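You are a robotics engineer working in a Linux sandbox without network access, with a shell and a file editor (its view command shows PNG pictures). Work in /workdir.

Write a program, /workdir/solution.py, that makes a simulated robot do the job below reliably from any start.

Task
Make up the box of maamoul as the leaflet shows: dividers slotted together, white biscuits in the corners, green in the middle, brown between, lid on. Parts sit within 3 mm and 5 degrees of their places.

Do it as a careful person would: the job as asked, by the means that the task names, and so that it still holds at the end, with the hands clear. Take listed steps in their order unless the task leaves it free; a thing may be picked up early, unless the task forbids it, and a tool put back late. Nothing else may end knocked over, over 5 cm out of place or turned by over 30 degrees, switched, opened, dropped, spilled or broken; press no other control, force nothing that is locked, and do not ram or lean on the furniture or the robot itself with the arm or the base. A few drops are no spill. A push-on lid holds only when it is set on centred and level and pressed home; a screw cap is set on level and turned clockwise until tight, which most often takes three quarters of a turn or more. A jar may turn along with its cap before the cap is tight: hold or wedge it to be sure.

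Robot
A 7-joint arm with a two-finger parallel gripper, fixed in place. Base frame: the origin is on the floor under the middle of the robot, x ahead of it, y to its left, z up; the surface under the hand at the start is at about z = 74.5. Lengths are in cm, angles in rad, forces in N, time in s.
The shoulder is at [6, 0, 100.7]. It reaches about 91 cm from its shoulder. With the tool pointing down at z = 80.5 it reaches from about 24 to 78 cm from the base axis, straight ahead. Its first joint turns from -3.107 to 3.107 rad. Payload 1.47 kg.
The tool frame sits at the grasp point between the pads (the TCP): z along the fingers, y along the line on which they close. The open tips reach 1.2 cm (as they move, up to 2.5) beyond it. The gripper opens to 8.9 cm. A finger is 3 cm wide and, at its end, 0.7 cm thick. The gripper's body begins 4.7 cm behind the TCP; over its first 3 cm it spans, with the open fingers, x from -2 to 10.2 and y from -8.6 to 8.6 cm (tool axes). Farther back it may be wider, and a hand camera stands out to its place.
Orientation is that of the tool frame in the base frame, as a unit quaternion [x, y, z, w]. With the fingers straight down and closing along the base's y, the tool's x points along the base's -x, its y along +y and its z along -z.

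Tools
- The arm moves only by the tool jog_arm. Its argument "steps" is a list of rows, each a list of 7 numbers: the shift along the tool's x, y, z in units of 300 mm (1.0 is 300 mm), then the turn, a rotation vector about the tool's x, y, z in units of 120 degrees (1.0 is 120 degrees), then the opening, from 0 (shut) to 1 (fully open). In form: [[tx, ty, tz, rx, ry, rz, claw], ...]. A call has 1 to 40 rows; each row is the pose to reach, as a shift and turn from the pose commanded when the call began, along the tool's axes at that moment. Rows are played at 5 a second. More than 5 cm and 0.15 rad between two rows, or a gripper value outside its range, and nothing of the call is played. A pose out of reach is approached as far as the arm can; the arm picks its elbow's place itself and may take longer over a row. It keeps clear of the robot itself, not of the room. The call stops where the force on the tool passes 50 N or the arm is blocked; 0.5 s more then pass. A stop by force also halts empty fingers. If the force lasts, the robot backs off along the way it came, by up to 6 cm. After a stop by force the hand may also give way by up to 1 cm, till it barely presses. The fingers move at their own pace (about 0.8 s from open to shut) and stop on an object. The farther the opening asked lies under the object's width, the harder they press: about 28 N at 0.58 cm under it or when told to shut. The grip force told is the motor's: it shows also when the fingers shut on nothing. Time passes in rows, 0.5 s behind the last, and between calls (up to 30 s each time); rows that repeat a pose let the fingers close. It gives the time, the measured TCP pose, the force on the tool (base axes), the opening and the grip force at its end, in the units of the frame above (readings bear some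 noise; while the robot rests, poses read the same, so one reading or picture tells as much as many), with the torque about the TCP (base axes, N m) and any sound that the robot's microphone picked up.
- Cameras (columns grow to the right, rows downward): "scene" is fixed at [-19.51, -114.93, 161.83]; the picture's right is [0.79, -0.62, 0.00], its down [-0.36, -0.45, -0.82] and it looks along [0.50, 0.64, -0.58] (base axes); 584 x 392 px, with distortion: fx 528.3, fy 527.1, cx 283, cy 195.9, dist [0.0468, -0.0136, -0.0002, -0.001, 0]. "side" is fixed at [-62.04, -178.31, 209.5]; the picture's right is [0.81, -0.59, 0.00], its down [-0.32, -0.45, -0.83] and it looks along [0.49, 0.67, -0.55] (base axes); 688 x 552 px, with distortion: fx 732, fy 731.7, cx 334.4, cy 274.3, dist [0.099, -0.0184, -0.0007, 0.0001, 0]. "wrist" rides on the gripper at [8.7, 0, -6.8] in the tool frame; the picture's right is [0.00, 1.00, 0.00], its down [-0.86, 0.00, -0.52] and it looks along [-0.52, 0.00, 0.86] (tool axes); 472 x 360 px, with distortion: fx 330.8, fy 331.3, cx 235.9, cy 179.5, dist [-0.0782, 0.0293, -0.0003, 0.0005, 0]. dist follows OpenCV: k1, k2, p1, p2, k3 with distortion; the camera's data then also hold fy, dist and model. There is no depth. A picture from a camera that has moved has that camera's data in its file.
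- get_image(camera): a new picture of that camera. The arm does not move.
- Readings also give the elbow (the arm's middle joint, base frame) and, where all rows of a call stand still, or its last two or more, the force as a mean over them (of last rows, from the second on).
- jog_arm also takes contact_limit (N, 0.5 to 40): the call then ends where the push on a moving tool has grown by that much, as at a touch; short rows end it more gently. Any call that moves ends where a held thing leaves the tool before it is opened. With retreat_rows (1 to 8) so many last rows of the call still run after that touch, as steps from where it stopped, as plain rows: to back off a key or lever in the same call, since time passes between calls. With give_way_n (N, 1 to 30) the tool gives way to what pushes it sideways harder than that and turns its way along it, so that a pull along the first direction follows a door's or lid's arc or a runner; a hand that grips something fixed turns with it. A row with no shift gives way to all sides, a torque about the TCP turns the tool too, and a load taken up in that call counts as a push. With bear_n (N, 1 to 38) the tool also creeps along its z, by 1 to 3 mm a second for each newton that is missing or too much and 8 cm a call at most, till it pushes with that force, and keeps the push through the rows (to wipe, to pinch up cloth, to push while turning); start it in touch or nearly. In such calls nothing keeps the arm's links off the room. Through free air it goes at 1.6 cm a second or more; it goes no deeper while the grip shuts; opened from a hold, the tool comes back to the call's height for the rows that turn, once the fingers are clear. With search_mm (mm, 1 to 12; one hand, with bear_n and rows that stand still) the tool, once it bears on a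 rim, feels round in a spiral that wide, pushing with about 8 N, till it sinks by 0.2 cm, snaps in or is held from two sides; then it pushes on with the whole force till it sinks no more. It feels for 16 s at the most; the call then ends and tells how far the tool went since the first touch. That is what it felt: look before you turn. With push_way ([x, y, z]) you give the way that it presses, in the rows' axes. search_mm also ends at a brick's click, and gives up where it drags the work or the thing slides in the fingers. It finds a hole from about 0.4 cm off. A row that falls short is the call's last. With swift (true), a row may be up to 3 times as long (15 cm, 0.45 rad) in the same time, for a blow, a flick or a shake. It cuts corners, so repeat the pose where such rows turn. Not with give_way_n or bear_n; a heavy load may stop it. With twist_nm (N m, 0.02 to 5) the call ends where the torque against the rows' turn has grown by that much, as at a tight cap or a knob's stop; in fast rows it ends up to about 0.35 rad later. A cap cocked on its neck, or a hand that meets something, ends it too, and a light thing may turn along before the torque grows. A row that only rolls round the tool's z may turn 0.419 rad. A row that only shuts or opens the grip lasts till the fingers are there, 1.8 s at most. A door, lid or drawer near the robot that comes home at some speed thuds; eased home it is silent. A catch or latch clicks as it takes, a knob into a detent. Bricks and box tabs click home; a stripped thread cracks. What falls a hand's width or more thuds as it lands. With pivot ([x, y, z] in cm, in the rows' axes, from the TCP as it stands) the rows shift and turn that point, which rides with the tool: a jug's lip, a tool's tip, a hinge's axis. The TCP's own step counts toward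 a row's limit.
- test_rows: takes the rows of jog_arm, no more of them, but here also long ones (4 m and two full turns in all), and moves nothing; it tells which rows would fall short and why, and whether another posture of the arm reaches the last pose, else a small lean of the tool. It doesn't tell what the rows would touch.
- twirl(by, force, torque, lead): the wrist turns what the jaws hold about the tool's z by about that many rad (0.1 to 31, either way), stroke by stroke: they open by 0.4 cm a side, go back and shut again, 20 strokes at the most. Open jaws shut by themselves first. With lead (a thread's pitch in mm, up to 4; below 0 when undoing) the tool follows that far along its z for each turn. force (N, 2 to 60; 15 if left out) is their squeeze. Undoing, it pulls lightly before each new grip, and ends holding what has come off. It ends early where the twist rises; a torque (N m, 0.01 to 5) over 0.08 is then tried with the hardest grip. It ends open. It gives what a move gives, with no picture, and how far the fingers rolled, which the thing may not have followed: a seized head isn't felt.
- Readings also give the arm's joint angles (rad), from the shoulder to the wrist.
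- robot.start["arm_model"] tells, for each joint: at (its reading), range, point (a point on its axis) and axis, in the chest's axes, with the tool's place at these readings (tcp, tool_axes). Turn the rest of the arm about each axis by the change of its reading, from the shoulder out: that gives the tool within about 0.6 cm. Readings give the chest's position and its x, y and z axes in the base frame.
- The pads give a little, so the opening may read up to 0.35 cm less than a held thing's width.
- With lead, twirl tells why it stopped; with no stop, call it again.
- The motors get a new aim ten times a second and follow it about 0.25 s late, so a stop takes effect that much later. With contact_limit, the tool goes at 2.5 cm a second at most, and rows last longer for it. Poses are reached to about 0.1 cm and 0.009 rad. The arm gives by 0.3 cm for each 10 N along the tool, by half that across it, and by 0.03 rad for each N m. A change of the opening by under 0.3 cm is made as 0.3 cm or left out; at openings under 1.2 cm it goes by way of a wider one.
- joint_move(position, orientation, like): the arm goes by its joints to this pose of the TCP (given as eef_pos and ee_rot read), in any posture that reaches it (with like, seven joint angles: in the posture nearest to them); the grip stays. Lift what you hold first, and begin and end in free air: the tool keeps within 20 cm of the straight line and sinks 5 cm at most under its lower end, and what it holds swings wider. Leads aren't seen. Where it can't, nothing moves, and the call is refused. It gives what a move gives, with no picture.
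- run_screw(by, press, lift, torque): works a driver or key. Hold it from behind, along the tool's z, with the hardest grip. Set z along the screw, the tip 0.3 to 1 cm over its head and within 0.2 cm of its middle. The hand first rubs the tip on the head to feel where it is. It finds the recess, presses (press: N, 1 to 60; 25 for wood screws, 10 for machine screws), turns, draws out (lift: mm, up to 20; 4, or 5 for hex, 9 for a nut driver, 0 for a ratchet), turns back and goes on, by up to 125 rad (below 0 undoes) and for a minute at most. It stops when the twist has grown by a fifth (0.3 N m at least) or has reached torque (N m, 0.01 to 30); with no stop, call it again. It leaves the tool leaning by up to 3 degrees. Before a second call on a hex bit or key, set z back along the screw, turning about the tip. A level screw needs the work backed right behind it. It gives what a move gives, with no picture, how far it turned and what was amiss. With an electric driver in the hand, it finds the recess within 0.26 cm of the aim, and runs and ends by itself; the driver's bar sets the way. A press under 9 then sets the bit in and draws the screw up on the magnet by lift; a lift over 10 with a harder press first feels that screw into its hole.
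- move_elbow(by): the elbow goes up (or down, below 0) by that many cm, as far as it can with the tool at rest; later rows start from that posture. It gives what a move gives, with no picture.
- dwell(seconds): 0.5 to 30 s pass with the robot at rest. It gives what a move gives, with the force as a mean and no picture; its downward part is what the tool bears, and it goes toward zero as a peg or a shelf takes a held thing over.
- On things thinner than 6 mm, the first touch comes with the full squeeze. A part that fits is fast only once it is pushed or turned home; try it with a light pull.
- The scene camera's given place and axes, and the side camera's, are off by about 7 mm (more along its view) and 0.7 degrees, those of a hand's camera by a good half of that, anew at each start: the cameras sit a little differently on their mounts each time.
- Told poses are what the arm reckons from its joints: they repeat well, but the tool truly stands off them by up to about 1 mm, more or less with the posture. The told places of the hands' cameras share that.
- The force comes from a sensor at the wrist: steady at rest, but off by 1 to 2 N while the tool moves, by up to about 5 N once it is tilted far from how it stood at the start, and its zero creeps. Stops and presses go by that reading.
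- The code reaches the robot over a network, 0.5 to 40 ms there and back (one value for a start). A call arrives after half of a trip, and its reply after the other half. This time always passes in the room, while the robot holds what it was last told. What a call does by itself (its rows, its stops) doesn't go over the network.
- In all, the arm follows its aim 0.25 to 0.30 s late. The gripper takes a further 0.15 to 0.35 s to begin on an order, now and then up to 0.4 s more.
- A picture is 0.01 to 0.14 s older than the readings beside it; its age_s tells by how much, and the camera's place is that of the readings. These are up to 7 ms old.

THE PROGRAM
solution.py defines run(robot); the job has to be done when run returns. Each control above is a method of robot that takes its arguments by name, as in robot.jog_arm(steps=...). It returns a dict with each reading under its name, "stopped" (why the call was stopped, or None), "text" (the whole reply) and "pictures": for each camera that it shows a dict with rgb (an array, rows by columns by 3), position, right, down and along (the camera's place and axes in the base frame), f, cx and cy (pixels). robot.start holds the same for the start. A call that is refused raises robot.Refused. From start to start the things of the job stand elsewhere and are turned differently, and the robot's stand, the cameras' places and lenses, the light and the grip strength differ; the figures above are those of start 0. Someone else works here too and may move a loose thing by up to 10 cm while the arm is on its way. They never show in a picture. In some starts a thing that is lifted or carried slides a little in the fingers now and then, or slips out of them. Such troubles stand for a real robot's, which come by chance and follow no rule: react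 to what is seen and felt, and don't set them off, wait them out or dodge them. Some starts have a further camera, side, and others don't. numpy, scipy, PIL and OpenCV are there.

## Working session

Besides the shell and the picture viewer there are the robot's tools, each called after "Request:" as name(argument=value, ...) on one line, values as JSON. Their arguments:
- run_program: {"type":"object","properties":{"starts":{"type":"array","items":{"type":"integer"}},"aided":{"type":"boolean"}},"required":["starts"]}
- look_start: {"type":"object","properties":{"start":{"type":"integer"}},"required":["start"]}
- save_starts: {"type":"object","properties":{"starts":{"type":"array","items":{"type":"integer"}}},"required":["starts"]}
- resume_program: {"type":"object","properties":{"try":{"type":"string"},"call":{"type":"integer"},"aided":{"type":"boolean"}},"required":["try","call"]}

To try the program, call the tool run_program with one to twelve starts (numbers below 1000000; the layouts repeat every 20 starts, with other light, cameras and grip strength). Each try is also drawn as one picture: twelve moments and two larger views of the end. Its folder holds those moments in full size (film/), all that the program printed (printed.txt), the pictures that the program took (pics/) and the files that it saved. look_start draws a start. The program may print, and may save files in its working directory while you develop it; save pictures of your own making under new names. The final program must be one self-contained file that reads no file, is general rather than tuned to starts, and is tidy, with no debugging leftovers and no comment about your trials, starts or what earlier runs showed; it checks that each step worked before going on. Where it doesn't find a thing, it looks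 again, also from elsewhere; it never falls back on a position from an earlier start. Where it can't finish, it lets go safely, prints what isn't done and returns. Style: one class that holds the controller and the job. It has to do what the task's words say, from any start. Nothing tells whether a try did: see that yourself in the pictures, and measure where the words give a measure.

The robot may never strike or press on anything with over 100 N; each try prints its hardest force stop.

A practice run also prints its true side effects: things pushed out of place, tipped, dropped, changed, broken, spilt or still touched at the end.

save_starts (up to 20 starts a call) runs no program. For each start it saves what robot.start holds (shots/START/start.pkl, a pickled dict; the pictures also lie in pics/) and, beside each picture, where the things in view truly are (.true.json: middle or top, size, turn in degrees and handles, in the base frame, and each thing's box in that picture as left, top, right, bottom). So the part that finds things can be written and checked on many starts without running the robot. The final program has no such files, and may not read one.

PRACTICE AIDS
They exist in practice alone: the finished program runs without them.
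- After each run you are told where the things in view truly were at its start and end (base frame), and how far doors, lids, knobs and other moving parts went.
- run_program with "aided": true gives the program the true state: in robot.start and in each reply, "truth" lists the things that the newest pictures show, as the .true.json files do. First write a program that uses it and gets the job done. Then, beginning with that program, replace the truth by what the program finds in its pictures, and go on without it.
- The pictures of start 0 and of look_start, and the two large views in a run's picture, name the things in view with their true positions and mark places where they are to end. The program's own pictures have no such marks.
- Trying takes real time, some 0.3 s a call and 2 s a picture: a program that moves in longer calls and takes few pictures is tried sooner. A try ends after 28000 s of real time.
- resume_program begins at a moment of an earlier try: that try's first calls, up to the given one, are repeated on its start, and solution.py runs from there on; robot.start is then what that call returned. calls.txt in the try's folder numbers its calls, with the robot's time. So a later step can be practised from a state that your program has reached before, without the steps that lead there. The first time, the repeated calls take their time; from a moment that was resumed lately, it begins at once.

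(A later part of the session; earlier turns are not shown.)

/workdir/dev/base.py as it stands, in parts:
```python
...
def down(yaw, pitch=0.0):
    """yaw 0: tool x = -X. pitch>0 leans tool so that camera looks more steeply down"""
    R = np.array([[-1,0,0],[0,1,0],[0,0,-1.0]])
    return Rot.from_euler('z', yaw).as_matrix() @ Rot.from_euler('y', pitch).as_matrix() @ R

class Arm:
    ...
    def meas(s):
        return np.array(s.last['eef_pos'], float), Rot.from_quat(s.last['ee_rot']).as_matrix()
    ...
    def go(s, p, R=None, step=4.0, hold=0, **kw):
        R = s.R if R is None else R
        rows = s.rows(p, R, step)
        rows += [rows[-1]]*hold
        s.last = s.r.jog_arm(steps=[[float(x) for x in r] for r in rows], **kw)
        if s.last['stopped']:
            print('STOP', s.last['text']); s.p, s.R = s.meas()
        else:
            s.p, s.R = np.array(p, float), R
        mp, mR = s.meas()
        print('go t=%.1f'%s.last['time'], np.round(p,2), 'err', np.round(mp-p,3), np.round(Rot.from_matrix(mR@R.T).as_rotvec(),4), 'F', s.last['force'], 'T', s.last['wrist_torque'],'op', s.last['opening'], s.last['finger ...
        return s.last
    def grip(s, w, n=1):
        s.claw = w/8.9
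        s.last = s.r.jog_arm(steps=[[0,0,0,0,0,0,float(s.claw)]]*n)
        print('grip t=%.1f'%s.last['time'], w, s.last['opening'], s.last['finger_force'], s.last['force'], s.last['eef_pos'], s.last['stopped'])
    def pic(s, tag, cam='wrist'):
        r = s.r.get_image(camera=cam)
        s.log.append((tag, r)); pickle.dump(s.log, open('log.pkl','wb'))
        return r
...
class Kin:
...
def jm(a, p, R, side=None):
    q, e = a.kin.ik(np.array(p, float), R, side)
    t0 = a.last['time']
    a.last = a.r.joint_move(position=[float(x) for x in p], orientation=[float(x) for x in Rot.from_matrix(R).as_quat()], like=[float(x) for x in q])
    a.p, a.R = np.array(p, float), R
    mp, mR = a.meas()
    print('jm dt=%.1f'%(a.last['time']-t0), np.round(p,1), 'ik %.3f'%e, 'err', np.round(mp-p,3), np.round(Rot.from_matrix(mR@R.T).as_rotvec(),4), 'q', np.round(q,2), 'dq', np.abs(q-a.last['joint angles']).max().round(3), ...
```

View /workdir/v/e.png

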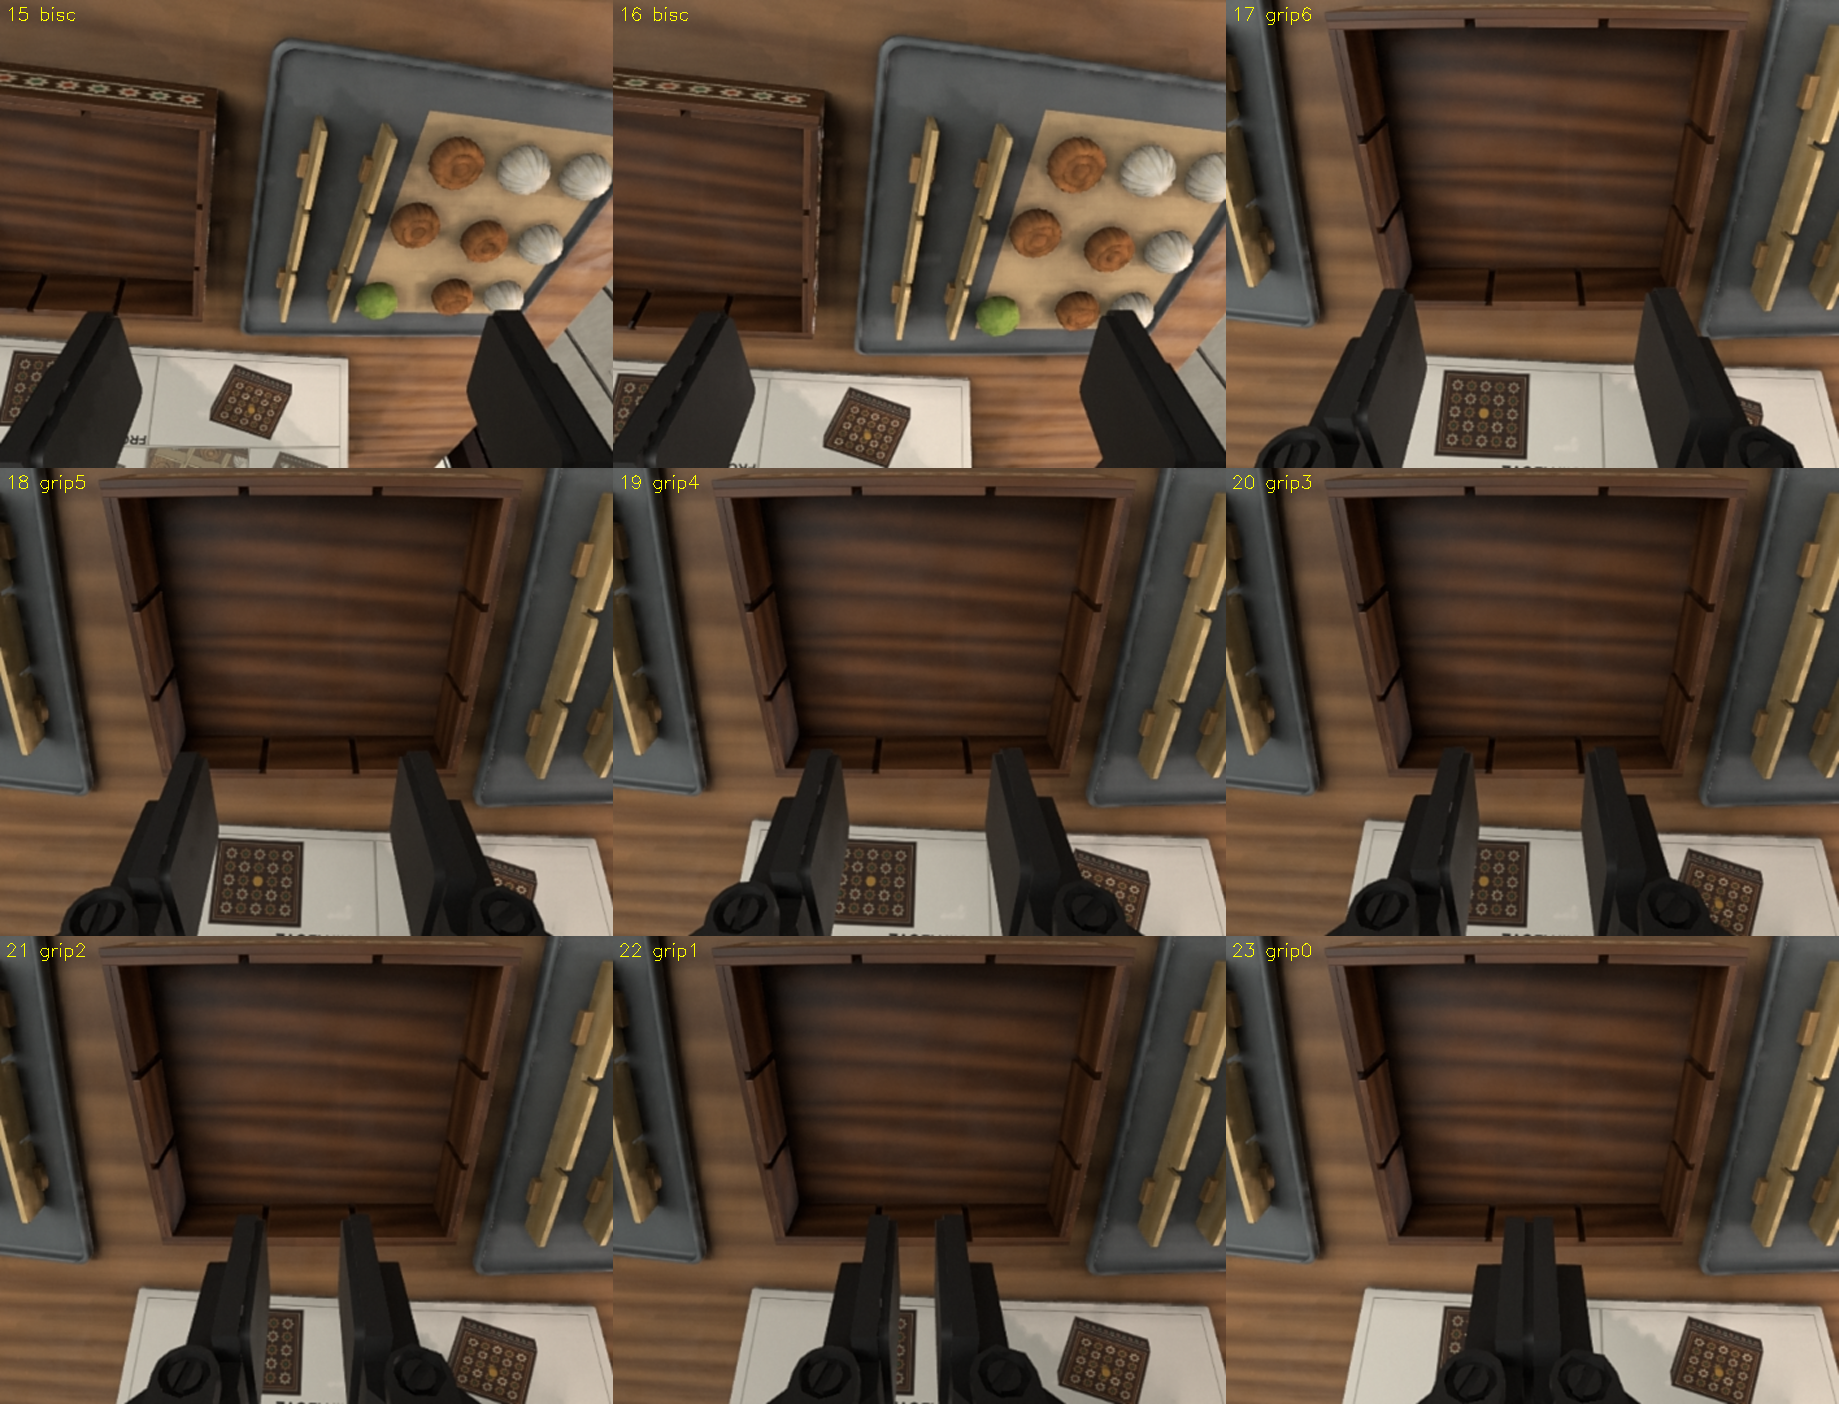

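```bash
cd /workdir && grep -E "^(jm|go|axis|yaw|holds|\[)" runs/003_start0/printed.txt | sed -e 's/ F \[.*//' | cut -c1-190 | head -92
```

```text
jm dt=1.4 [ 44.  -21.8  93.1] ik 0.000 err [0.016 0.02  0.005] [-0.002 -0.002  0.004] q [-0.52 -0.06 -0.    2.22  0.    0.98  2.62] dq 0.01 [8.91, -1.72, 130.31] None
jm dt=1.6 [ 51.5 -21.8  90. ] ik 0.000 err [0.031 0.01  0.033] [-0.002   0.0012  0.0004] q [-0.33  0.51 -0.05  1.52 -0.13  1.52  2.79] dq 0.013 [23.9, -6.5, 123.61] None
jm dt=2.0 [ 43.9 -25.2  95.6] ik 0.000 err [-0.068  0.012  0.01 ] [-0.0055 -0.0023  0.0005] q [-0.59 -0.04 -0.    2.11  0.    1.06  1.77] dq 0.036 [9.29, -2.31, 130.2] None
jm dt=1.7 [ 47.3 -25.1  93.1] ik 0.000 err [ 0.03  -0.014  0.015] [0.     0.0057 0.    ] q [-0.55  0.08  0.    2.05  0.    1.01  1.02] dq 0.019 [12.63, -3.98, 129.5] None
jm dt=1.9 [ 47.3 -17.6  90. ] ik 0.000 err [ 0.01   0.051 -0.027] [ 0.0002 -0.0025  0.002 ] q [-0.27 -0.03  0.02  2.34 -0.6   0.82  1.74] dq 0.081 [10.1, -0.91, 130.19] None
jm dt=2.3 [ 47.8 -22.3  94.3] ik 0.000 err [-0.004  0.004  0.01 ] [ 0.0047 -0.0009  0.0005] q [-0.48 -0.07  0.01  2.24 -0.07  0.81  0.36] dq 0.073 [8.81, -1.6, 130.31] None
jm dt=1.8 [ 52.1 -21.8  95.6] ik 0.000 err [-0.02  0.04  0.02] [-0.004  0.002 -0.004] q [-0.44  0.14  0.    1.9   0.    1.1  -0.44] dq 0.049 [14.6, -3.82, 129.0] None
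jm dt=1.5 [ 45.4 -21.8  96.2] ik 0.000 err [-0.111 -0.02   0.021] [-0.0036 -0.0049 -0.0027] q [-0.47 -0.25 -0.1   2.42  0.25  0.69 -0.74] dq 0.02 [3.71, 0.4, 130.39] None
jm dt=2.2 [ 47.3 -18.5  93.1] ik 0.000 err [0.03  0.014 0.005] [0.0014 0.0014 0.0014] q [-0.42 -0.02 -0.    2.17  0.    0.99 -1.99] dq 0.138 [10.4, -2.01, 130.09] None
jm dt=1.6 [ 47.3 -26.   90. ] ik 0.000 err [-0.02   0.009 -0.047] [-0.0016 -0.0017  0.0011] q [-0.8   0.34  0.1   1.79  0.31  1.31 -2.4 ] dq 0.004 [16.71, -10.19, 126.49] None
jm dt=6.5 [ 46.6 -21.8  88.8] ik 0.000 err [-0.044 -0.02   0.01 ] [ 0.002 -0.004  0.002] q [-0.49  0.07  0.    2.2   0.    0.87  2.65] dq 0.136 [12.49, -3.2, 129.58] None
jm dt=2.6 [ 47.3 -21.8  89.8] ik 0.000 err [-0.02  0.    0.02] [0.0014 0.0014 0.    ] q [-0.49  0.07  0.    2.16  0.    0.9   1.09] dq 0.091 [12.59, -3.3, 129.51] None
go t=28.1 [ 47.3 -21.8  84.8] err [ 0.   -0.02 -0.04] [ 0.0014  0.0014 -0.0028]
holds
go t=29.0 [ 47.3 -21.8  84.8] err [ 0.   -0.02 -0.02] [ 0.0014  0.0014 -0.0028]
go t=30.8 [ 47.3 -21.8  84.8] err [ 0.01 -0.02 -0.01] [ 0.0014  0.0014 -0.0028]
axis 0
go t=31.6 [ 47.32 -21.8   84.8 ] err [-0.02 -0.02 -0.01] [ 0.0014  0.0014 -0.0028]
go t=32.4 [ 47.34 -21.8   84.8 ] err [-0.03 -0.02 -0.01] [ 0.0014  0.0014 -0.0028]
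go t=33.3 [ 47.36 -21.8   84.8 ] err [-0.05 -0.02 -0.01] [ 0.0014  0.0014 -0.0028]
go t=34.1 [ 47.38 -21.8   84.8 ] err [-0.07 -0.02 -0.01] [ 0.0014  0.0014 -0.0028]
go t=35.0 [ 47.4 -21.8  84.8] err [ 0.07  0.02 -0.01] [ 0.0014  0.0014 -0.0028]
go t=35.8 [ 47.45 -21.8   84.8 ] err [ 0.    0.02 -0.02] [ 0.0014  0.0014 -0.0028]
go t=36.7 [ 47.5 -21.8  84.8] err [-0.04  0.02 -0.01] [ 0.0014  0.0014 -0.0028]
go t=37.5 [ 47.45 -21.8   84.8 ] err [ 0.    0.02 -0.01] [ 0.0014  0.0014 -0.0028]
go t=38.4 [ 47.4 -21.8  84.8] err [ 0.05  0.02 -0.01] [ 0.0014  0.0014 -0.0028]
go t=39.3 [ 47.35 -21.8   84.8 ] err [-0.05 -0.02 -0.02] [ 0.0014  0.0014 -0.0028]
go t=40.1 [ 47.3 -21.8  84.8] err [ 0.02 -0.02  0.  ] [ 0.0014  0.0014 -0.0028]
axis 1
go t=41.0 [ 47.3  -21.78  84.8 ] err [ 0.01 -0.04 -0.01] [ 0.0014  0.0014 -0.0028]
go t=41.8 [ 47.3  -21.76  84.8 ] err [ 0.01 -0.06 -0.01] [ 0.0014  0.0014 -0.0028]
go t=42.6 [ 47.3  -21.74  84.8 ] err [ 0.01 -0.08 -0.01] [ 0.0014  0.0014 -0.0028]
go t=43.4 [ 47.3  -21.72  84.8 ] err [-0.02  0.05 -0.03] [ 0.0014  0.0014 -0.0028]
go t=44.2 [ 47.3 -21.7  84.8] err [-0.01  0.02 -0.03] [ 0.0014  0.0014 -0.0028]
go t=45.0 [ 47.3  -21.65  84.8 ] err [-0.02 -0.03 -0.03] [ 0.0014  0.0014 -0.0028]
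go t=45.8 [ 47.3 -21.6  84.8] err [ 0.07  0.   -0.01] [ 0.0014  0.0014 -0.0028]
go t=46.6 [ 47.3  -21.65  84.8 ] err [-0.01 -0.02 -0.03] [ 0.0014  0.0014 -0.0028]
go t=47.4 [ 47.3 -21.7  84.8] err [ 0.    0.03 -0.02] [ 0.0014  0.0014 -0.0028]
go t=48.2 [ 47.3  -21.75  84.8 ] err [ 0.    0.08 -0.02] [ 0.0014  0.0014 -0.0028]
go t=49.1 [ 47.3 -21.8  84.8] err [ 0.01 -0.03 -0.02] [ 0.0014  0.0014 -0.0028]
axis 2
go t=49.9 [ 47.3  -21.8   84.82] err [ 0.01 -0.01 -0.04] [ 0.0014  0.0014 -0.0028]
go t=50.7 [ 47.3  -21.8   84.84] err [0.   0.   0.05] [ 0.0014  0.0014 -0.0028]
go t=51.5 [ 47.3  -21.8   84.86] err [0.   0.   0.03] [ 0.0014  0.0014 -0.0028]
go t=52.3 [ 47.3  -21.8   84.88] err [0.   0.01 0.  ] [ 0.0014  0.0014 -0.0028]
go t=53.1 [ 47.3 -21.8  84.9] err [ 0.    0.01 -0.02] [ 0.0014  0.0014 -0.0028]
go t=53.9 [ 47.3  -21.8   84.95] err [-0.01 -0.02  0.03] [ 0.0014  0.0014 -0.0028]
go t=54.7 [ 47.3 -21.8  85. ] err [-0.01 -0.02 -0.03] [ 0.0014  0.0014 -0.0028]
go t=55.5 [ 47.3  -21.8   84.95] err [-0.01 -0.01  0.02] [ 0.0014  0.0014 -0.0028]
go t=56.3 [ 47.3 -21.8  84.9] err [-0.01  0.   -0.04] [ 0.0014  0.0014 -0.0028]
go t=57.1 [ 47.3  -21.8   84.85] err [0.   0.   0.02] [ 0.0014  0.0014 -0.0028]
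go t=58.0 [ 47.3 -21.8  84.8] err [-0.02 -0.01 -0.05] [ 0.0014  0.0014 -0.0028]
yaw
go t=58.8 [ 47.3 -21.8  84.8] err [-0.01 -0.01 -0.04] [ 0.0014  0.0014 -0.0048]
[-1.      0.0011 -0.    ] [-0.394, 0.161, -0.093, 2.217, 0.023, 0.768, 1.07]
go t=59.6 [ 47.3 -21.8  84.8] err [-0.01 -0.01 -0.04] [ 0.0014  0.0014 -0.0068]
[-1.      0.0012 -0.    ] [-0.394, 0.161, -0.093, 2.217, 0.023, 0.768, 1.07]
go t=60.5 [ 47.3 -21.8  84.8] err [-0.01 -0.01 -0.04] [0.0014 0.0014 0.0011]
[-1.     -0.0076 -0.0003] [-0.394, 0.161, -0.093, 2.217, 0.023, 0.768, 1.061]
go t=61.3 [ 47.3 -21.8  84.8] err [-0.02 -0.01 -0.04] [ 0.0014  0.0014 -0.0009]
[-1.     -0.0074 -0.0002] [-0.394, 0.161, -0.093, 2.217, 0.023, 0.768, 1.061]
go t=62.2 [ 47.3 -21.8  84.8] err [-0.02 -0.01 -0.04] [ 0.0014  0.0014 -0.0049]
[-1.     -0.0074 -0.0003] [-0.394, 0.161, -0.093, 2.217, 0.023, 0.768, 1.061]
go t=63.1 [ 47.3 -21.8  84.8] err [-0.02 -0.01 -0.04] [ 0.0014  0.0014 -0.0005]
[-0.9999 -0.0164  0.0001] [-0.396, 0.161, -0.093, 2.217, 0.023, 0.768, 1.052]
go t=63.9 [ 47.3 -21.8  84.8] err [-0.02 -0.01 -0.04] [0.0014 0.0014 0.0035]
[-0.9999 -0.0163  0.0001] [-0.396, 0.161, -0.093, 2.217, 0.023, 0.768, 1.052]
go t=64.8 [ 47.3 -21.8  84.8] err [-0.02 -0.01 -0.04] [ 0.0014  0.0014 -0.0009]
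[-1.     -0.0074  0.0003] [-0.394, 0.161, -0.093, 2.217, 0.023, 0.768, 1.061]
go t=65.6 [ 47.3 -21.8  84.8] err [-0.02 -0.01 -0.04] [0.0014 0.0014 0.0031]
[-1.     -0.0075  0.0003] [-0.394, 0.161, -0.093, 2.217, 0.023, 0.768, 1.061]
go t=66.5 [ 47.3 -21.8  84.8] err [-0.02 -0.01 -0.04] [ 0.0014  0.0014 -0.0028]
[-1.      0.0016  0.    ] [-0.394, 0.161, -0.094, 2.217, 0.023, 0.768, 1.07]
go t=67.6 [ 47.3 -21.8  78.8] err [ 0.01  0.02 -0.03] [ 0.0014  0.0042 -0.0028]
go t=73.1 [ 47.3 -21.8  76.3] err [0.01 0.03 1.24] [ 0.0014  0.0014 -0.0028]
[0.2, 0.7, 0.7] [47.31, -21.77, 77.55]
go t=75.0 [ 47.3 -21.8  78.8] err [-0.03 -0.1   0.02] [ 0.0014  0.0014 -0.0028]
go t=79.5 [ 47.3 -21.8  76.3] err [-0.04  0.    1.29] [0.0014 0.0014 0.0057]
[0.6, 0.3, 0.7] [47.27, -21.8, 77.59]
go t=81.4 [ 47.3 -21.8  78.8] err [-0.05  0.   -0.06] [-0.0057 -0.0057 -0.0028]
go t=86.2 [ 47.3 -21.8  76.3] err [ 0.03 -0.05  1.2 ] [-0.0057 -0.0057 -0.0028]
[0.3, 0.3, 0.6] [47.33, -21.85, 77.5]
go t=88.0 [ 47.3 -21.8  78.8] err [-0.02  0.    0.  ] [ 0.      0.0028 -0.0028]
go t=93.0 [ 47.3 -21.8  76.3] err [ 0.03 -0.04  1.1 ] [ 0.      0.0028 -0.0028]
[0.2, 0.0, 0.0] [47.34, -21.84, 77.4]
go t=95.4 [ 47.3 -21.8  91.8] err [-0.06  0.04  0.07] [ 0.      0.     -0.0028]
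```

```bash
cd /workdir && cat > dev/geo.py <<'E'
import numpy as np, cv2, pickle
from scipy.spatial.transform import Rotation as Rot
from scipy.optimize import least_squares
np.set_printoptions(suppress=True, linewidth=200, precision=3)
def rz(a): c,s=np.cos(a),np.sin(a); return np.array([[c,-s,0],[s,c,0],[0,0,1.]])
class View:
    def __init__(s,p,opening=8.88):
        s.rgb=p['rgb']; s.img=p['rgb'].astype(np.float32); s.c0=np.array(p['position'],float)
        u,_,vt=np.linalg.svd(np.array([p['right'],p['down'],p['along']],float).T); s.R0=u@vt
        s.f=np.array([p['f'],p.get('fy',p['f'])]); s.pp=np.array([p['cx'],p['cy']]); s.k=np.array(p['dist']); s.opening=opening
    def pose(s,m): return s.c0+s.R0@m[:3], s.R0@cv2.Rodrigues(np.array(m[3:6]))[0]
    def proj(s,P,m):
        c,R=s.pose(m); q=(P-c)@R; x,y=q[...,0]/q[...,2],q[...,1]/q[...,2]
        k1,k2,p1,p2,k3=s.k; r=x*x+y*y; d=1+r*(k1+r*(k2+r*k3))
        return np.stack([x*d+2*p1*x*y+p2*(r+2*x*x),y*d+p1*(r+2*y*y)+2*p2*x*y],-1)*s.f+s.pp
def blocked(c,P,boxes):
    d=c-P; d=np.where(np.abs(d)<1e-9,1e-9,d); out=np.zeros(len(P),bool)
    for lo,hi in boxes:
        a=(np.array(lo)-P)/d; b=(np.array(hi)-P)/d
        t0=np.minimum(a,b).max(1); t1=np.maximum(a,b).min(1)
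        out|=(t1>np.maximum(t0,0))&(t0<1)
    return out
CAM_R=np.array([[0,1,0],[-.8555,0,-.5178],[-.5178,0,.8555]]).T; CAM_P=np.array([8.75,0,-6.86])
def fingers_hide(v,P,m):
    c,R=v.pose(m); T=v.R0@CAM_R.T; o=v.c0-T@CAM_P
    w=v.opening/2; tip=np.interp(v.opening,[0,2,4,6,8.9],[2.5,2.5,2.4,2.1,1.25])+.25
    bx=[([-1.8,w-.25,-6],[1.8,w+.95,tip]),([-1.8,-w-.95,-6],[1.8,-w+.25,tip]),([-1.8,w,-6],[1.8,w+2,tip-2]),([-1.8,-w-2,-6],[1.8,-w,tip-2])]
    return blocked((c-o)@T,(P-o)@T,bx)
def edges(v,uv,tan,r,pol=None):
    n=np.stack([-tan[:,1],tan[:,0]],1); s=np.arange(-r-1,r+1.01,.5)
    g=uv[:,None,None]+n[:,None,None]*s[None,:,None,None]+tan[:,None,None]*np.array([-1.5,-.5,.5,1.5])[None,None,:,None]
    g=g.astype(np.float32).reshape(len(uv),-1,2)
    pr=cv2.remap(v.img,g[...,0],g[...,1],cv2.INTER_CUBIC).reshape(len(uv),len(s),4,3).mean(2)
    d=pr[:,2:]-pr[:,:-2]; s=s[1:-1]; mag=np.linalg.norm(d,axis=2)
    if pol is not None: mag=np.where(d.sum(2)*pol[:,None]<0,0,mag)
    pk=(mag[:,1:-1]>=mag[:,2:])&(mag[:,1:-1]>mag[:,:-2])
    sc=mag[:,1:-1]*pk*np.exp(-.5*(s[1:-1]/r)**2); i=sc.argmax(1)+1; k=np.arange(len(uv))
    a,b,c=mag[k,i-1],mag[k,i],mag[k,i+1]
    off=s[i]+.25*(a-c)/np.minimum(a-2*b+c,-1e-6)
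    return uv+n*off[:,None],n,np.where(sc.max(1)>0,b,0)
def sample(segs):
    P=[];D=[];G=[]
    for g,a,b,n in segs:
        a,b=np.array(a,float),np.array(b,float); t=(np.arange(n)+.5)/n
        P.append(a+t[:,None]*(b-a)); D.append(np.tile((b-a)/np.linalg.norm(b-a),(n,1))); G+=[g]*n
    return np.vstack(P),np.vstack(D),np.array(G)
def fit(views,model,x0,g0,free_g=True,radii=(6,4,3,2,2),m0=np.zeros(6),fixm=False,draw=None):
    x=np.r_[x0,m0,g0]
    for r in radii:
        segs,occ=model(x[10:]); P,D,G=sample(segs); obs=[]
        W=P@rz(x[3]).T+x[:3]; DW=D@rz(x[3]).T
        for v in views:
            m=x[4:10]; c,_=v.pose(m); uv=v.proj(W,m); t=v.proj(W+DW*.1,m)-uv; L=np.linalg.norm(t,axis=1)
            ok=(uv>r+3).all(1)&(uv<np.array(v.img.shape[1::-1])-r-4).all(1)&~blocked((c-x[:3])@rz(x[3]),P,occ)&~fingers_hide(v,W,m)&(L>.25)
            i=np.nonzero(ok)[0]; e,n,mag=edges(v,uv[i],t[i]/L[i,None],r); k=mag>3
            obs.append((i[k],e[k],n[k],np.minimum(mag[k]/15,1)))
        def res(x,split=False):
            W=sample(model(x[10:])[0])[0]@rz(x[3]).T+x[:3]
            R=[((v.proj(W[i],x[4:10])-e)*n).sum(1) for v,(i,e,n,w) in zip(views,obs)]
            if split: return R
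            return np.r_[np.concatenate([a*o[3] for a,o in zip(R,obs)]),(x[4:10]-m0)/np.r_[[.4]*3,[.007]*3]*(1000 if fixm else .3),(x[10:]-g0)*(.3 if free_g else 1000)]
        x=least_squares(res,x,loss='cauchy',f_scale=.15*r,x_scale='jac',max_nfev=20).x
    R=res(x,True)
    if draw:
        ims=[]
        W=sample(model(x[10:])[0])[0]@rz(x[3]).T+x[:3]
        for j in draw:
            v=views[j]; im=cv2.resize((255*(v.rgb[:,:,::-1]/255.)**.6).astype(np.uint8),None,fx=3,fy=3,interpolation=cv2.INTER_CUBIC)
            for u,rr in zip(v.proj(W[obs[j][0]],x[4:10]),R[j]): cv2.circle(im,tuple(np.round((u+.5)*3-.5).astype(int).tolist()),1,(0,255,0) if abs(rr)<.5 else (0,0,255),-1)
            ims.append(im)
        cv2.imwrite('v/fit.png',np.vstack(ims))
    return x,R,obs,G
def boxmodel(g):
    a,b,ia,ib,ga,gb,px,py,gw,fl,H=g; S=[]
    for s in (1,-1):
        S+=[('outer',(-a,s*b,0),(a,s*b,0),30),('outer',(s*a,-b,0),(s*a,b,0),30)]
        S+=[('inner',(-ia,s*ib,0),(ia,s*ib,0),30),('inner',(s*ia,-ib,0),(s*ia,ib,0),30)]
        S+=[('floor',(-ia,s*ib,-fl),(ia,s*ib,-fl),20),('floor',(s*ia,-ib,-fl),(s*ia,ib,-fl),20)]
        S+=[('foot',(-a,s*b,-H),(a,s*b,-H),20),('foot',(s*a,-b,-H),(s*a,b,-H),20)]
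        for t in (1,-1):
            S+=[('back',(s*ga,t*py-.1,0),(s*ga,t*py+.1,0),2),('back',(t*px-.1,s*gb,0),(t*px+.1,s*gb,0),2)]
            for e in (gw,-gw):
                S+=[('groove',(s*ia,t*py+e,0),(s*ia,t*py+e,-3.6),8),('groove',(t*px+e,s*ib,0),(t*px+e,s*ib,-3.6),8)]
                S+=[('notch',(s*(ia+.1),t*py+e,0),(s*(ga-.1),t*py+e,0),2),('notch',(t*px+e,s*(ib+.1),0),(t*px+e,s*(gb-.1),0),2)]
    e=.02; occ=[]
    for s in (1,-1):
        def B(x0,x1,y0,y1): occ.append(([min(x0,x1)+e,min(y0,y1)+e,-H+e],[max(x0,x1)-e,max(y0,y1)-e,-e]))
        B(s*ga,s*a,-b,b); B(-a,a,s*gb,s*b)
        for u,w in ((-b,-py-gw),(-py+gw,py-gw),(py+gw,b)): B(s*ia,s*a,u,w)
        for u,w in ((-a,-px-gw),(-px+gw,px-gw),(px+gw,a)): B(u,w,s*ib,s*b)
    return S,occ
BG=np.array([10.2,9.3,9.4,8.5,9.8,8.9,3.2,2.9,.25,4.0,4.6])
E
cat > /tmp/c.py <<'E'
import sys; sys.path.insert(0,'dev')
from geo import *
log=pickle.load(open('runs/003_start0/log.pkl','rb'))
V=[View(r['pictures']['wrist']) for t,r in log if t=='box']+[View(log[11][1]['pictures']['wrist'])]
x,R,obs,G=fit(V,boxmodel,[47.3,-21.8,79.1,-np.pi/2],BG,draw=[10])
print(x[:4],x[4:7],np.degrees(x[7:10])); print(dict(zip('a,b,ia,ib,ga,gb,px,py,gw,fl,H'.split(','),x[10:].round(3).tolist())))
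r=np.concatenate(R); g=np.concatenate([G[o[0]] for o in obs])
for k in set(G): print(k,(g==k).sum(),np.median(np.abs(r[g==k])).round(2),(np.abs(r[g==k])<.5).mean().round(2))
for v in V:
    y,R1,_,_=fit([v],boxmodel,x[:4],x[10:],False,(2,2),x[4:10],True); print((y[:4]-x[:4])*[1,1,1,10],np.median(np.abs(R1[0])).round(2))
E
time python3 /tmp/c.py
```

```text
[ 47.16  -21.853  79.16   -1.573] [0.069 0.218 0.366] [-0.138  0.006  0.112]
{'a': 10.161, 'b': 9.255, 'ia': 9.368, 'ib': 8.47, 'ga': 9.764, 'gb': 8.867, 'px': 3.182, 'py': 2.889, 'gw': 0.241, 'fl': 3.946, 'H': 1.348}
notch 339 0.15 0.94
back 168 0.16 0.96
inner 1187 0.18 0.89
groove 1285 0.2 0.87
foot 97 0.45 0.58
floor 747 0.26 0.75
outer 1107 0.22 0.79
[-0.002  0.002  0.011  0.004] 0.14
[ 0.01  -0.004  0.01  -0.001] 0.15
[ 0.026  0.037 -0.016  0.004] 0.12
[-0.007  0.008 -0.025  0.006] 0.13
[-0.023 -0.005 -0.019 -0.005] 0.13
[ 0.016  0.006  0.007 -0.001] 0.14
[ 0.013 -0.001 -0.012 -0.006] 0.17
[ 0.005 -0.007 -0.003 -0.002] 0.15
[-0.019  0.016  0.016 -0.002] 0.17
[-0.005 -0.002  0.007 -0.002] 0.15
[-0.013 -0.009  0.012  0.008] 0.18
[-0.015  0.011 -0.012  0.   ] 0.11
real	0m5.134s
user	0m8.387s
sys	0m0.189s
```

View /workdir/v/fit.png

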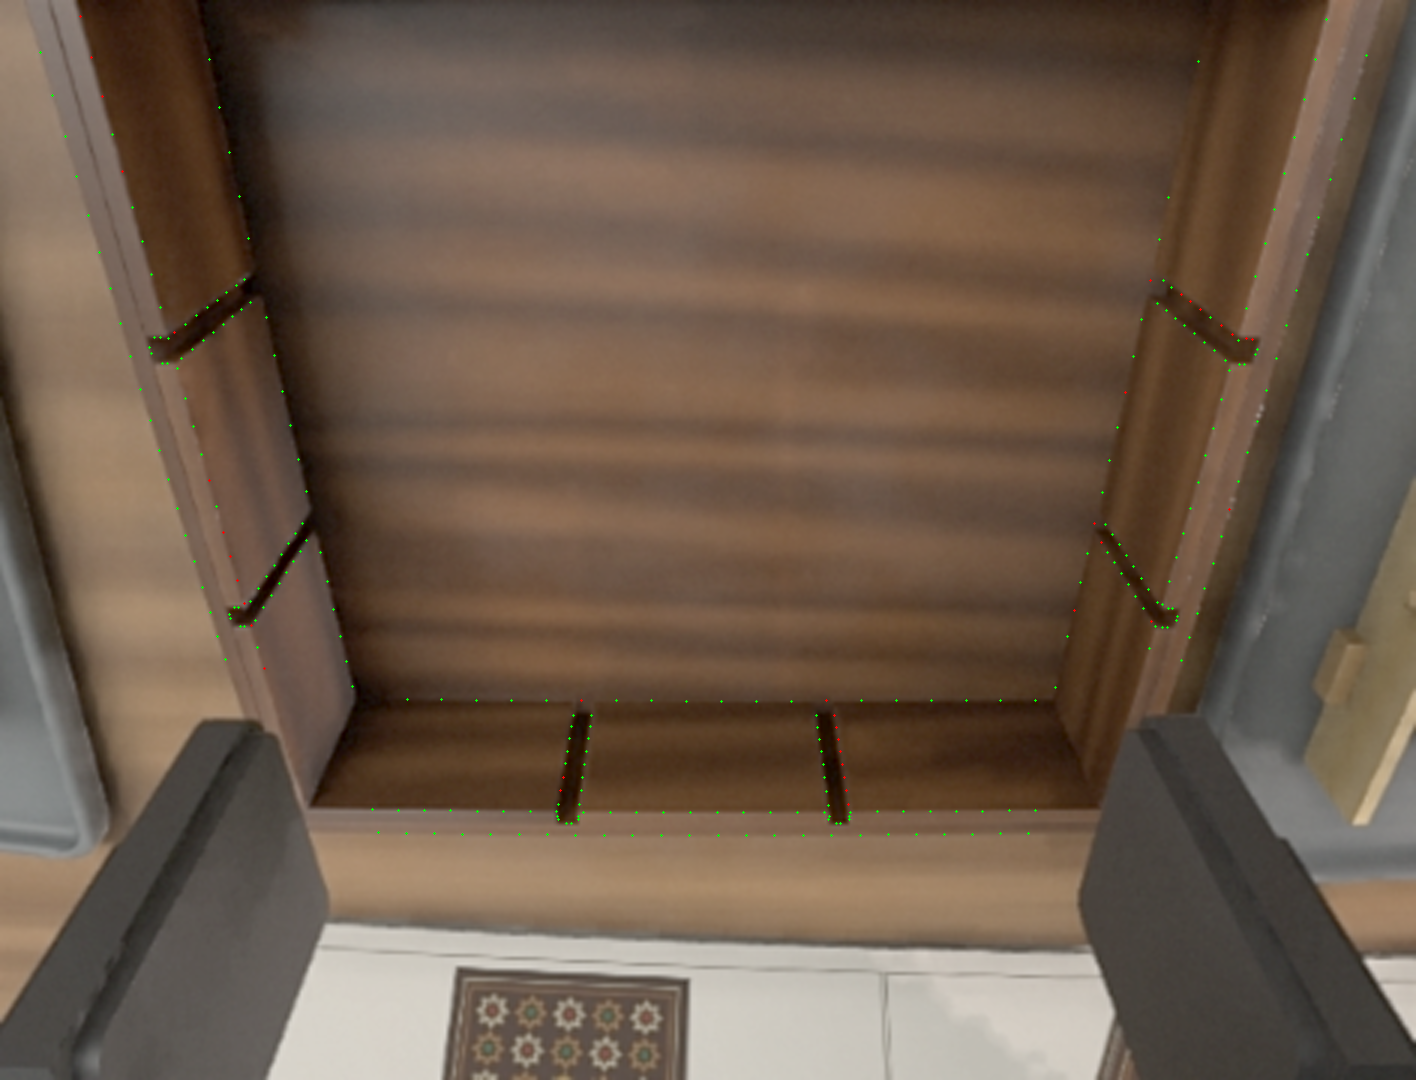

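```bash
cd /workdir && python3 - <<'E'
import pickle
for s in range(0,20,3):
    p=pickle.load(open(f'shots/{s}/start.pkl','rb')); w=p['pictures']['wrist']; print(w['f'],w['fy'],w['cx'],w['cy'],w['dist'],p['joint angles'],p['elbow'])
E
cat > dev/e3.py <<'E'
def run(robot):
    a = Arm(robot); a.kin = Kin(robot.start)
    T = {}
    for t in robot.start['truth']: T.setdefault(t['name'], []).append(t)
    def tr(r,name): print('TRUTH',[(t['centre'],t['yaw'],t['tilt']) for t in r['truth'] if t['name']==name])
    M=np.r_[0.069,0.218,0.366,np.radians([-0.138,0.006,0.112])]; G=BG*.996
    B=np.array([47.16,-21.853,79.16,-1.573]); off=np.array([-.12,-.05,0])
    d=T['long divider'][1]; c=np.array(d['centre'])+off; R=down(np.radians(d['yaw']))
    sh=2.2
    p=c+R@[sh,0,0]; p[2]=78.1
    jm(a,p+[0,0,12],R,1); a.pic('divlook'); a.grip(2.0); a.go(p+[0,0,4],R); a.pic('divnear'); a.go(p,R); a.pic('divat'); a.grip(0); a.pic('divheld')
    a.go(p+[0,0,8],R,step=1.5); tr(a.pic('lifted'),'long divider')
    def goal(dx,dy,h):
        R=down(B[3]+np.pi); g=B[:3]+rz(B[3])@[0,2.9,0]+R@[sh+dx,dy,0]; g[2]=B[2]+3.05+h
        return g,R
    jm(a,*goal(0,0,4)); a.pic('over')
    for dx,dy in ((0,0),(0,.1),(0,-.1),(0,.17),(0,-.17),(0,.25),(0,-.25),(.1,0),(-.1,0),(.2,0),(-.2,0),(.3,0),(-.3,0),(0,0)):
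        a.go(*goal(dx,dy,.5)); r=a.pic('hover')
        B=fit([View(r['pictures']['wrist'],.4)],boxmodel,B,G,False,(6,3,2),M,True)[0][:4]
        a.go(*goal(dx,dy,.3)); mp,mR=a.meas(); g,R=goal(0,0,.3)
        e=R.T@(mp+mR@[-sh,0,3]-g-R@[-sh,0,3]); ye=Rot.from_matrix(mR@R.T).as_rotvec()[2]
        r=a.go(*goal(dx,dy,-.6),step=.1,contact_limit=3)
        print('TRY',dx,dy,'B',B,'err',e[:2],'yawerr',round(ye*9.75,3),'h',round(r['eef_pos'][2]-B[2]-3.05,2),bool(r['stopped']),r['force'],r['wrist_torque'])
    if not r['stopped']:
        r=a.go(*goal(0,0,-4.3),step=.3,contact_limit=5); print('DOWN',r['eef_pos'])
    a.grip(1.5); tr(a.pic('placed'),'long divider'); a.go(*goal(0,0,10)); a.pic('after')
    # biscuits
    R=down(np.pi/2)
    for name,i,ws in (('walnut maamoul',1,(4.0,3.9,3.8,3.7,3.6)),('date maamoul',1,(4.0,3.9,3.8,3.7)),('date maamoul',3,(0,)),('pistachio maamoul',0,(4.0,3.9,3.8,3.7))):
        c=np.array(T[name][i]['centre'])+off; c[2]=75.05+2.3+.25
        a.grip(5.2); a.go(c+[0,0,8],R); a.pic(name); a.go(c,R)
        for w in ws:
            a.grip(4.6); a.grip(w,3); r=a.go(c+[0,0,1],R,step=.5); t=a.pic('bh')
            print('BISC',name,w,r['opening'],r['finger_force'],[(x['centre'],x['tilt'],x['size']) for x in t['truth'] if x['name']==name and np.hypot(*(c-x['centre'])[:2])<2])
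            a.go(c,R,step=.5)
        a.grip(5.2); a.go(c+[0,0,8],R)
    d=T['inlaid box lid'][0]; c=np.array(d['centre'])+off; c[2]=76.6+2.4; R=down(np.radians(d['yaw']))
    jm(a,c+[0,0,14],R,1); a.pic('lid'); a.grip(4); a.go(c,R); a.grip(0,3); a.pic('lidheld'); r=a.go(c+[0,0,10],R,step=1.5); tr(a.pic('lidup'),'inlaid box lid'); print('LID',robot.dwell(seconds=1)['text'])
    R=down(B[3]+np.pi); g=np.r_[B[:2],c[2]+4.1]
    jm(a,g+[0,0,6],R); tr(a.pic('lidover'),'inlaid box lid'); a.go(g+[0,0,1.5],R); a.pic('lidover'); a.pic('s','scene')
    r=a.go(g+[0,0,-1.5],R,step=.15,contact_limit=8); print('LIDDOWN',r['eef_pos'],g); tr(a.pic('lidon'),'inlaid box lid'); a.grip(4); a.go(g+[0,0,12],R); tr(a.pic('lidon'),'inlaid box lid')
E
sed -i "s/print('STOP', s.last\['text'\]); s.p, s.R = s.meas()/print('STOP', s.last['stopped']); u=(np.array(p)-s.p)\/np.linalg.norm(np.array(p)-s.p); s.p = s.p+u*((s.meas()[0]-s.p)@u)/" dev/base.py
cat dev/geo.py dev/base.py dev/e3.py > solution.py
```

```text
330.8 331.3 235.9 179.5 [-0.0782  0.0293 -0.0003  0.0005  0.    ] [-0.745, -0.248, 0.297, 2.142, 0.077, 1.241, 2.662] [5.29, 2.69, 130.31]
330.8 331.3 235.9 179.5 [-0.0782  0.0293 -0.0003  0.0005  0.    ] [1.335, -0.834, -0.768, 2.152, -0.541, 1.648, -2.429] [5.11, -19.52, 123.22]
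330.8 331.3 235.9 179.5 [-0.0782  0.0293 -0.0003  0.0005  0.    ] [1.649, -0.684, -1.04, 2.03, -0.578, 1.515, -2.377] [11.79, -16.11, 125.1]
330.8 331.3 235.9 179.5 [-0.0782  0.0293 -0.0003  0.0005  0.    ] [1.576, -0.058, 0.03, 1.868, 0.002, 1.33, -1.536] [5.79, 3.58, 130.29]
330.8 331.3 235.9 179.5 [-0.0782  0.0293 -0.0003  0.0005  0.    ] [1.78, -0.374, 0.003, 2.147, 0.002, 1.37, -1.358] [7.19, -5.7, 129.9]
330.8 331.3 235.9 179.5 [-0.0782  0.0293 -0.0003  0.0005  0.    ] [1.333, -0.129, 0.017, 1.929, 0.003, 1.342, -1.791] [6.19, 1.4, 130.41]
330.8 331.3 235.9 179.5 [-0.0782  0.0293 -0.0003  0.0005  0.    ] [0.801, 0.026, 0.002, 1.808, 0.0, 1.307, -2.34] [10.21, 4.27, 129.9]
```

Request:
run_program(starts=[0], aided=true)

```text
start 0: the program ran to its end; ended at 193 s after 187 calls; force stops 0; side effects: maamoul date3 broken; picture: runs/004_start0/film.png
truly, at the start (base frame, cm): inlaid box middle [47.3, -21.8, 76.8], turned -90.0 degrees; long divider middle [48.4, 0.3, 76.3], turned 1.0 degrees; short divider middle [47.1, -41.5, 76.3], turned -8.0 degrees; long divider middle [48.5, -4.5, 76.3], turned 1.0 degrees; short divider middle [46.5, -46.0, 76.3], turned -8.0 degrees; walnut maamoul middle [40.6, 18.4, 76.3], turned -89.0 degrees; walnut maamoul middle [40.7, 12.4, 76.3], turned -52.0 degrees; walnut maamoul middle [48.1, 18.5, 76.3], turned -15.0 degrees; walnut maamoul middle [55.6, 18.6, 76.3], turned 22.0 degrees; date maamoul middle [40.8, 6.4, 76.0], turned -89.0 degrees; date maamoul middle [48.2, 12.5, 76.0], turned -52.0 degrees; date maamoul middle [47.0, 5.3, 76.0], turned -123.0 degrees; date maamoul middle [55.7, 12.6, 76.0], turned 22.0 degrees; pistachio maamoul middle [56.7, 4.8, 76.1], turned -99.0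 degrees; inlaid box lid middle [44.8, -58.5, 76.6], turned -8.0 degrees; maamoul tray middle [48.3, 7.3, 75.1], turned -89.0 degrees
truly, at the end (base frame, cm): inlaid box middle [47.2, -21.7, 76.8], turned -90.0 degrees; long divider middle [48.4, 0.3, 76.3], turned 1.0 degrees; short divider middle [47.1, -41.5, 76.3], turned -8.0 degrees; long divider middle [50.1, -21.7, 76.4], turned 90.0 degrees; short divider middle [46.5, -46.0, 76.3], turned -8.0 degrees; walnut maamoul middle [40.6, 18.3, 76.3], turned -89.0 degrees; walnut maamoul middle [40.6, 12.4, 76.3], turned -51.0 degrees; walnut maamoul middle [48.1, 18.5, 76.3], turned -15.0 degrees; walnut maamoul middle [55.6, 18.6, 76.3], turned 22.0 degrees; date maamoul middle [40.8, 6.4, 76.0], turned -89.0 degrees; date maamoul middle [48.7, 9.4, 76.0], turned -36.0 degrees; date maamoul middle [47.0, 5.3, 76.0], turned -123.0 degrees; date maamoul middle [849.7, -1420.2, -5999.0], turned 22.0 degrees; pistachio maamoul middle [56.6, 4.9, 76.1], turned -102.0 degrees; inlaid box lid middle [47.2, -21.7, 80.1], turned 90.0 degrees; maamoul box leaflet middle [76.2, -16.6, 87.8], turned -94.0 degrees
0.03] [ 0.     0.003 -0.001] F [0.2, 0.0, -0.3] T [0.01, 0.03, 0.0] op 3.91 8.0 []
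BISC pistachio maamoul 3.7 3.91 8.0 [([56.6, 4.8, 77.1], 0, [4.0, 4.0, 2.2])]
go t=166.8 [56.58  4.75 77.6 ] err [-0.03  0.06 -0.02] [ 0.     0.003 -0.001] F [0.2, 0.0, 0.2] T [0.0, 0.03, 0.0] op 3.91 7.9 []
grip t=168.0 5.2 5.16 0.0 [0.2, 0.0, 0.6] [56.55, 4.8, 77.58] None
go t=169.1 [56.58  4.75 85.6 ] err [-0.01 -0.03 -0.02] [ 0.     0.    -0.001] F [0.1, -0.1, 0.0] T [0.02, 0.04, -0.01] op 5.16 0.1 []
jm dt=3.3 [ 44.7 -58.6  93. ] ik 0.000 err [ 0.05  0.09 -0.04] [ 0.002 -0.002 -0.   ] q [-0.99  1.08  0.    0.49  0.    1.57  2.29] dq 0.038 [21.59, -23.51, 110.2] None
grip t=174.5 4 3.96 0.1 [0.3, 0.1, -0.1] [44.65, -58.55, 92.99] None
go t=176.8 [ 44.68 -58.55  79.  ] err [0.05 0.01 0.11] [-0.    -0.002 -0.   ] F [0.3, -0.1, 0.1] T [0.01, 0.05, -0.01] op 3.96 0.1 []
grip t=178.7 0 2.4 28.1 [-0.4, 1.0, 1.3] [44.72, -58.53, 79.1] None
go t=180.8 [ 44.68 -58.55  89.  ] err [ 0.02 -0.04  0.02] [ 0.002 -0.    -0.   ] F [0.9, -0.1, -3.0] T [0.0, 0.15, -0.01] op 2.4 27.8 []
TRUTH [([44.8, -58.6, 86.6], -8.0, 0)]
LID time: 182.4
eef_pos: [44.75, -58.61, 89.08]
ee_rot: [0.07, 0.998, 0.001, 0.001]
force: [0.3, -0.2, -3.0]
mean force: [0.46, -0.32, -3.0]
wrist_torque: [0.04, 0.04, 0.0]
opening: 2.4
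finger_force: 28.1
joint angles: [-0.958, 1.007, -0.075, 0.735, 0.066, 1.4, 2.272]
elbow: [21.53, -22.8, 111.91]
chest position: [0.02, -0.01, 100.7]
chest axes: [[1.0, 0.0, 0.0], [0.0, 1.0, 0.0001], [0.0, -0.0001, 1.0]]
jm dt=4.8 [ 47.1 -21.8  89.1] ik 0.000 err [ 0.044 -0.013  0.08 ] [-0.006 -0.     0.001] q [-0.49  0.08  0.    2.18  0.    0.88  1.08] dq 0.028 [12.58, -3.59, 129.49] None
TRUTH [([47.2, -21.8, 86.7], 90.0, 0)]
go t=186.7 [ 47.12 -21.82  84.6 ] err [0.014 0.017 0.06 ] [-0.006 -0.    -0.001] F [0.4, 0.3, -3.1] T [-0.04, 0.06, 0.0] op 2.4 27.5 []
STOP stopped in row 17: the force on the tool changed by as much as was asked; the commanded pose now lies on the row's line, as far along as the tool got
go t=190.7 [ 47.12 -21.82  81.6 ] err [-0.006  0.067  0.99 ] [-0.004  0.001 -0.001] F [-0.1, 0.4, -2.2] T [-0.03, -0.03, 0.0] op 2.4 28.1 []
LIDDOWN [47.11, -21.75, 82.59] [ 47.116 -21.817  83.1  ]
TRUTH [([47.2, -21.7, 80.1], 90.0, 0)]
grip t=192.0 4 4.01 0.0 [0.2, 0.1, 0.2] [47.12, -21.76, 82.6] None
go t=193.4 [ 47.12 -21.82  95.1 ] err [-0.046  0.017  0.01 ] [-0.006 -0.    -0.001] F [0.0, -0.1, 0.5] T [0.02, 0.01, -0.02] op 4.01 0.0 []
TRUTH [([47.2, -21.7, 80.1], 90.0, 0)]
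```

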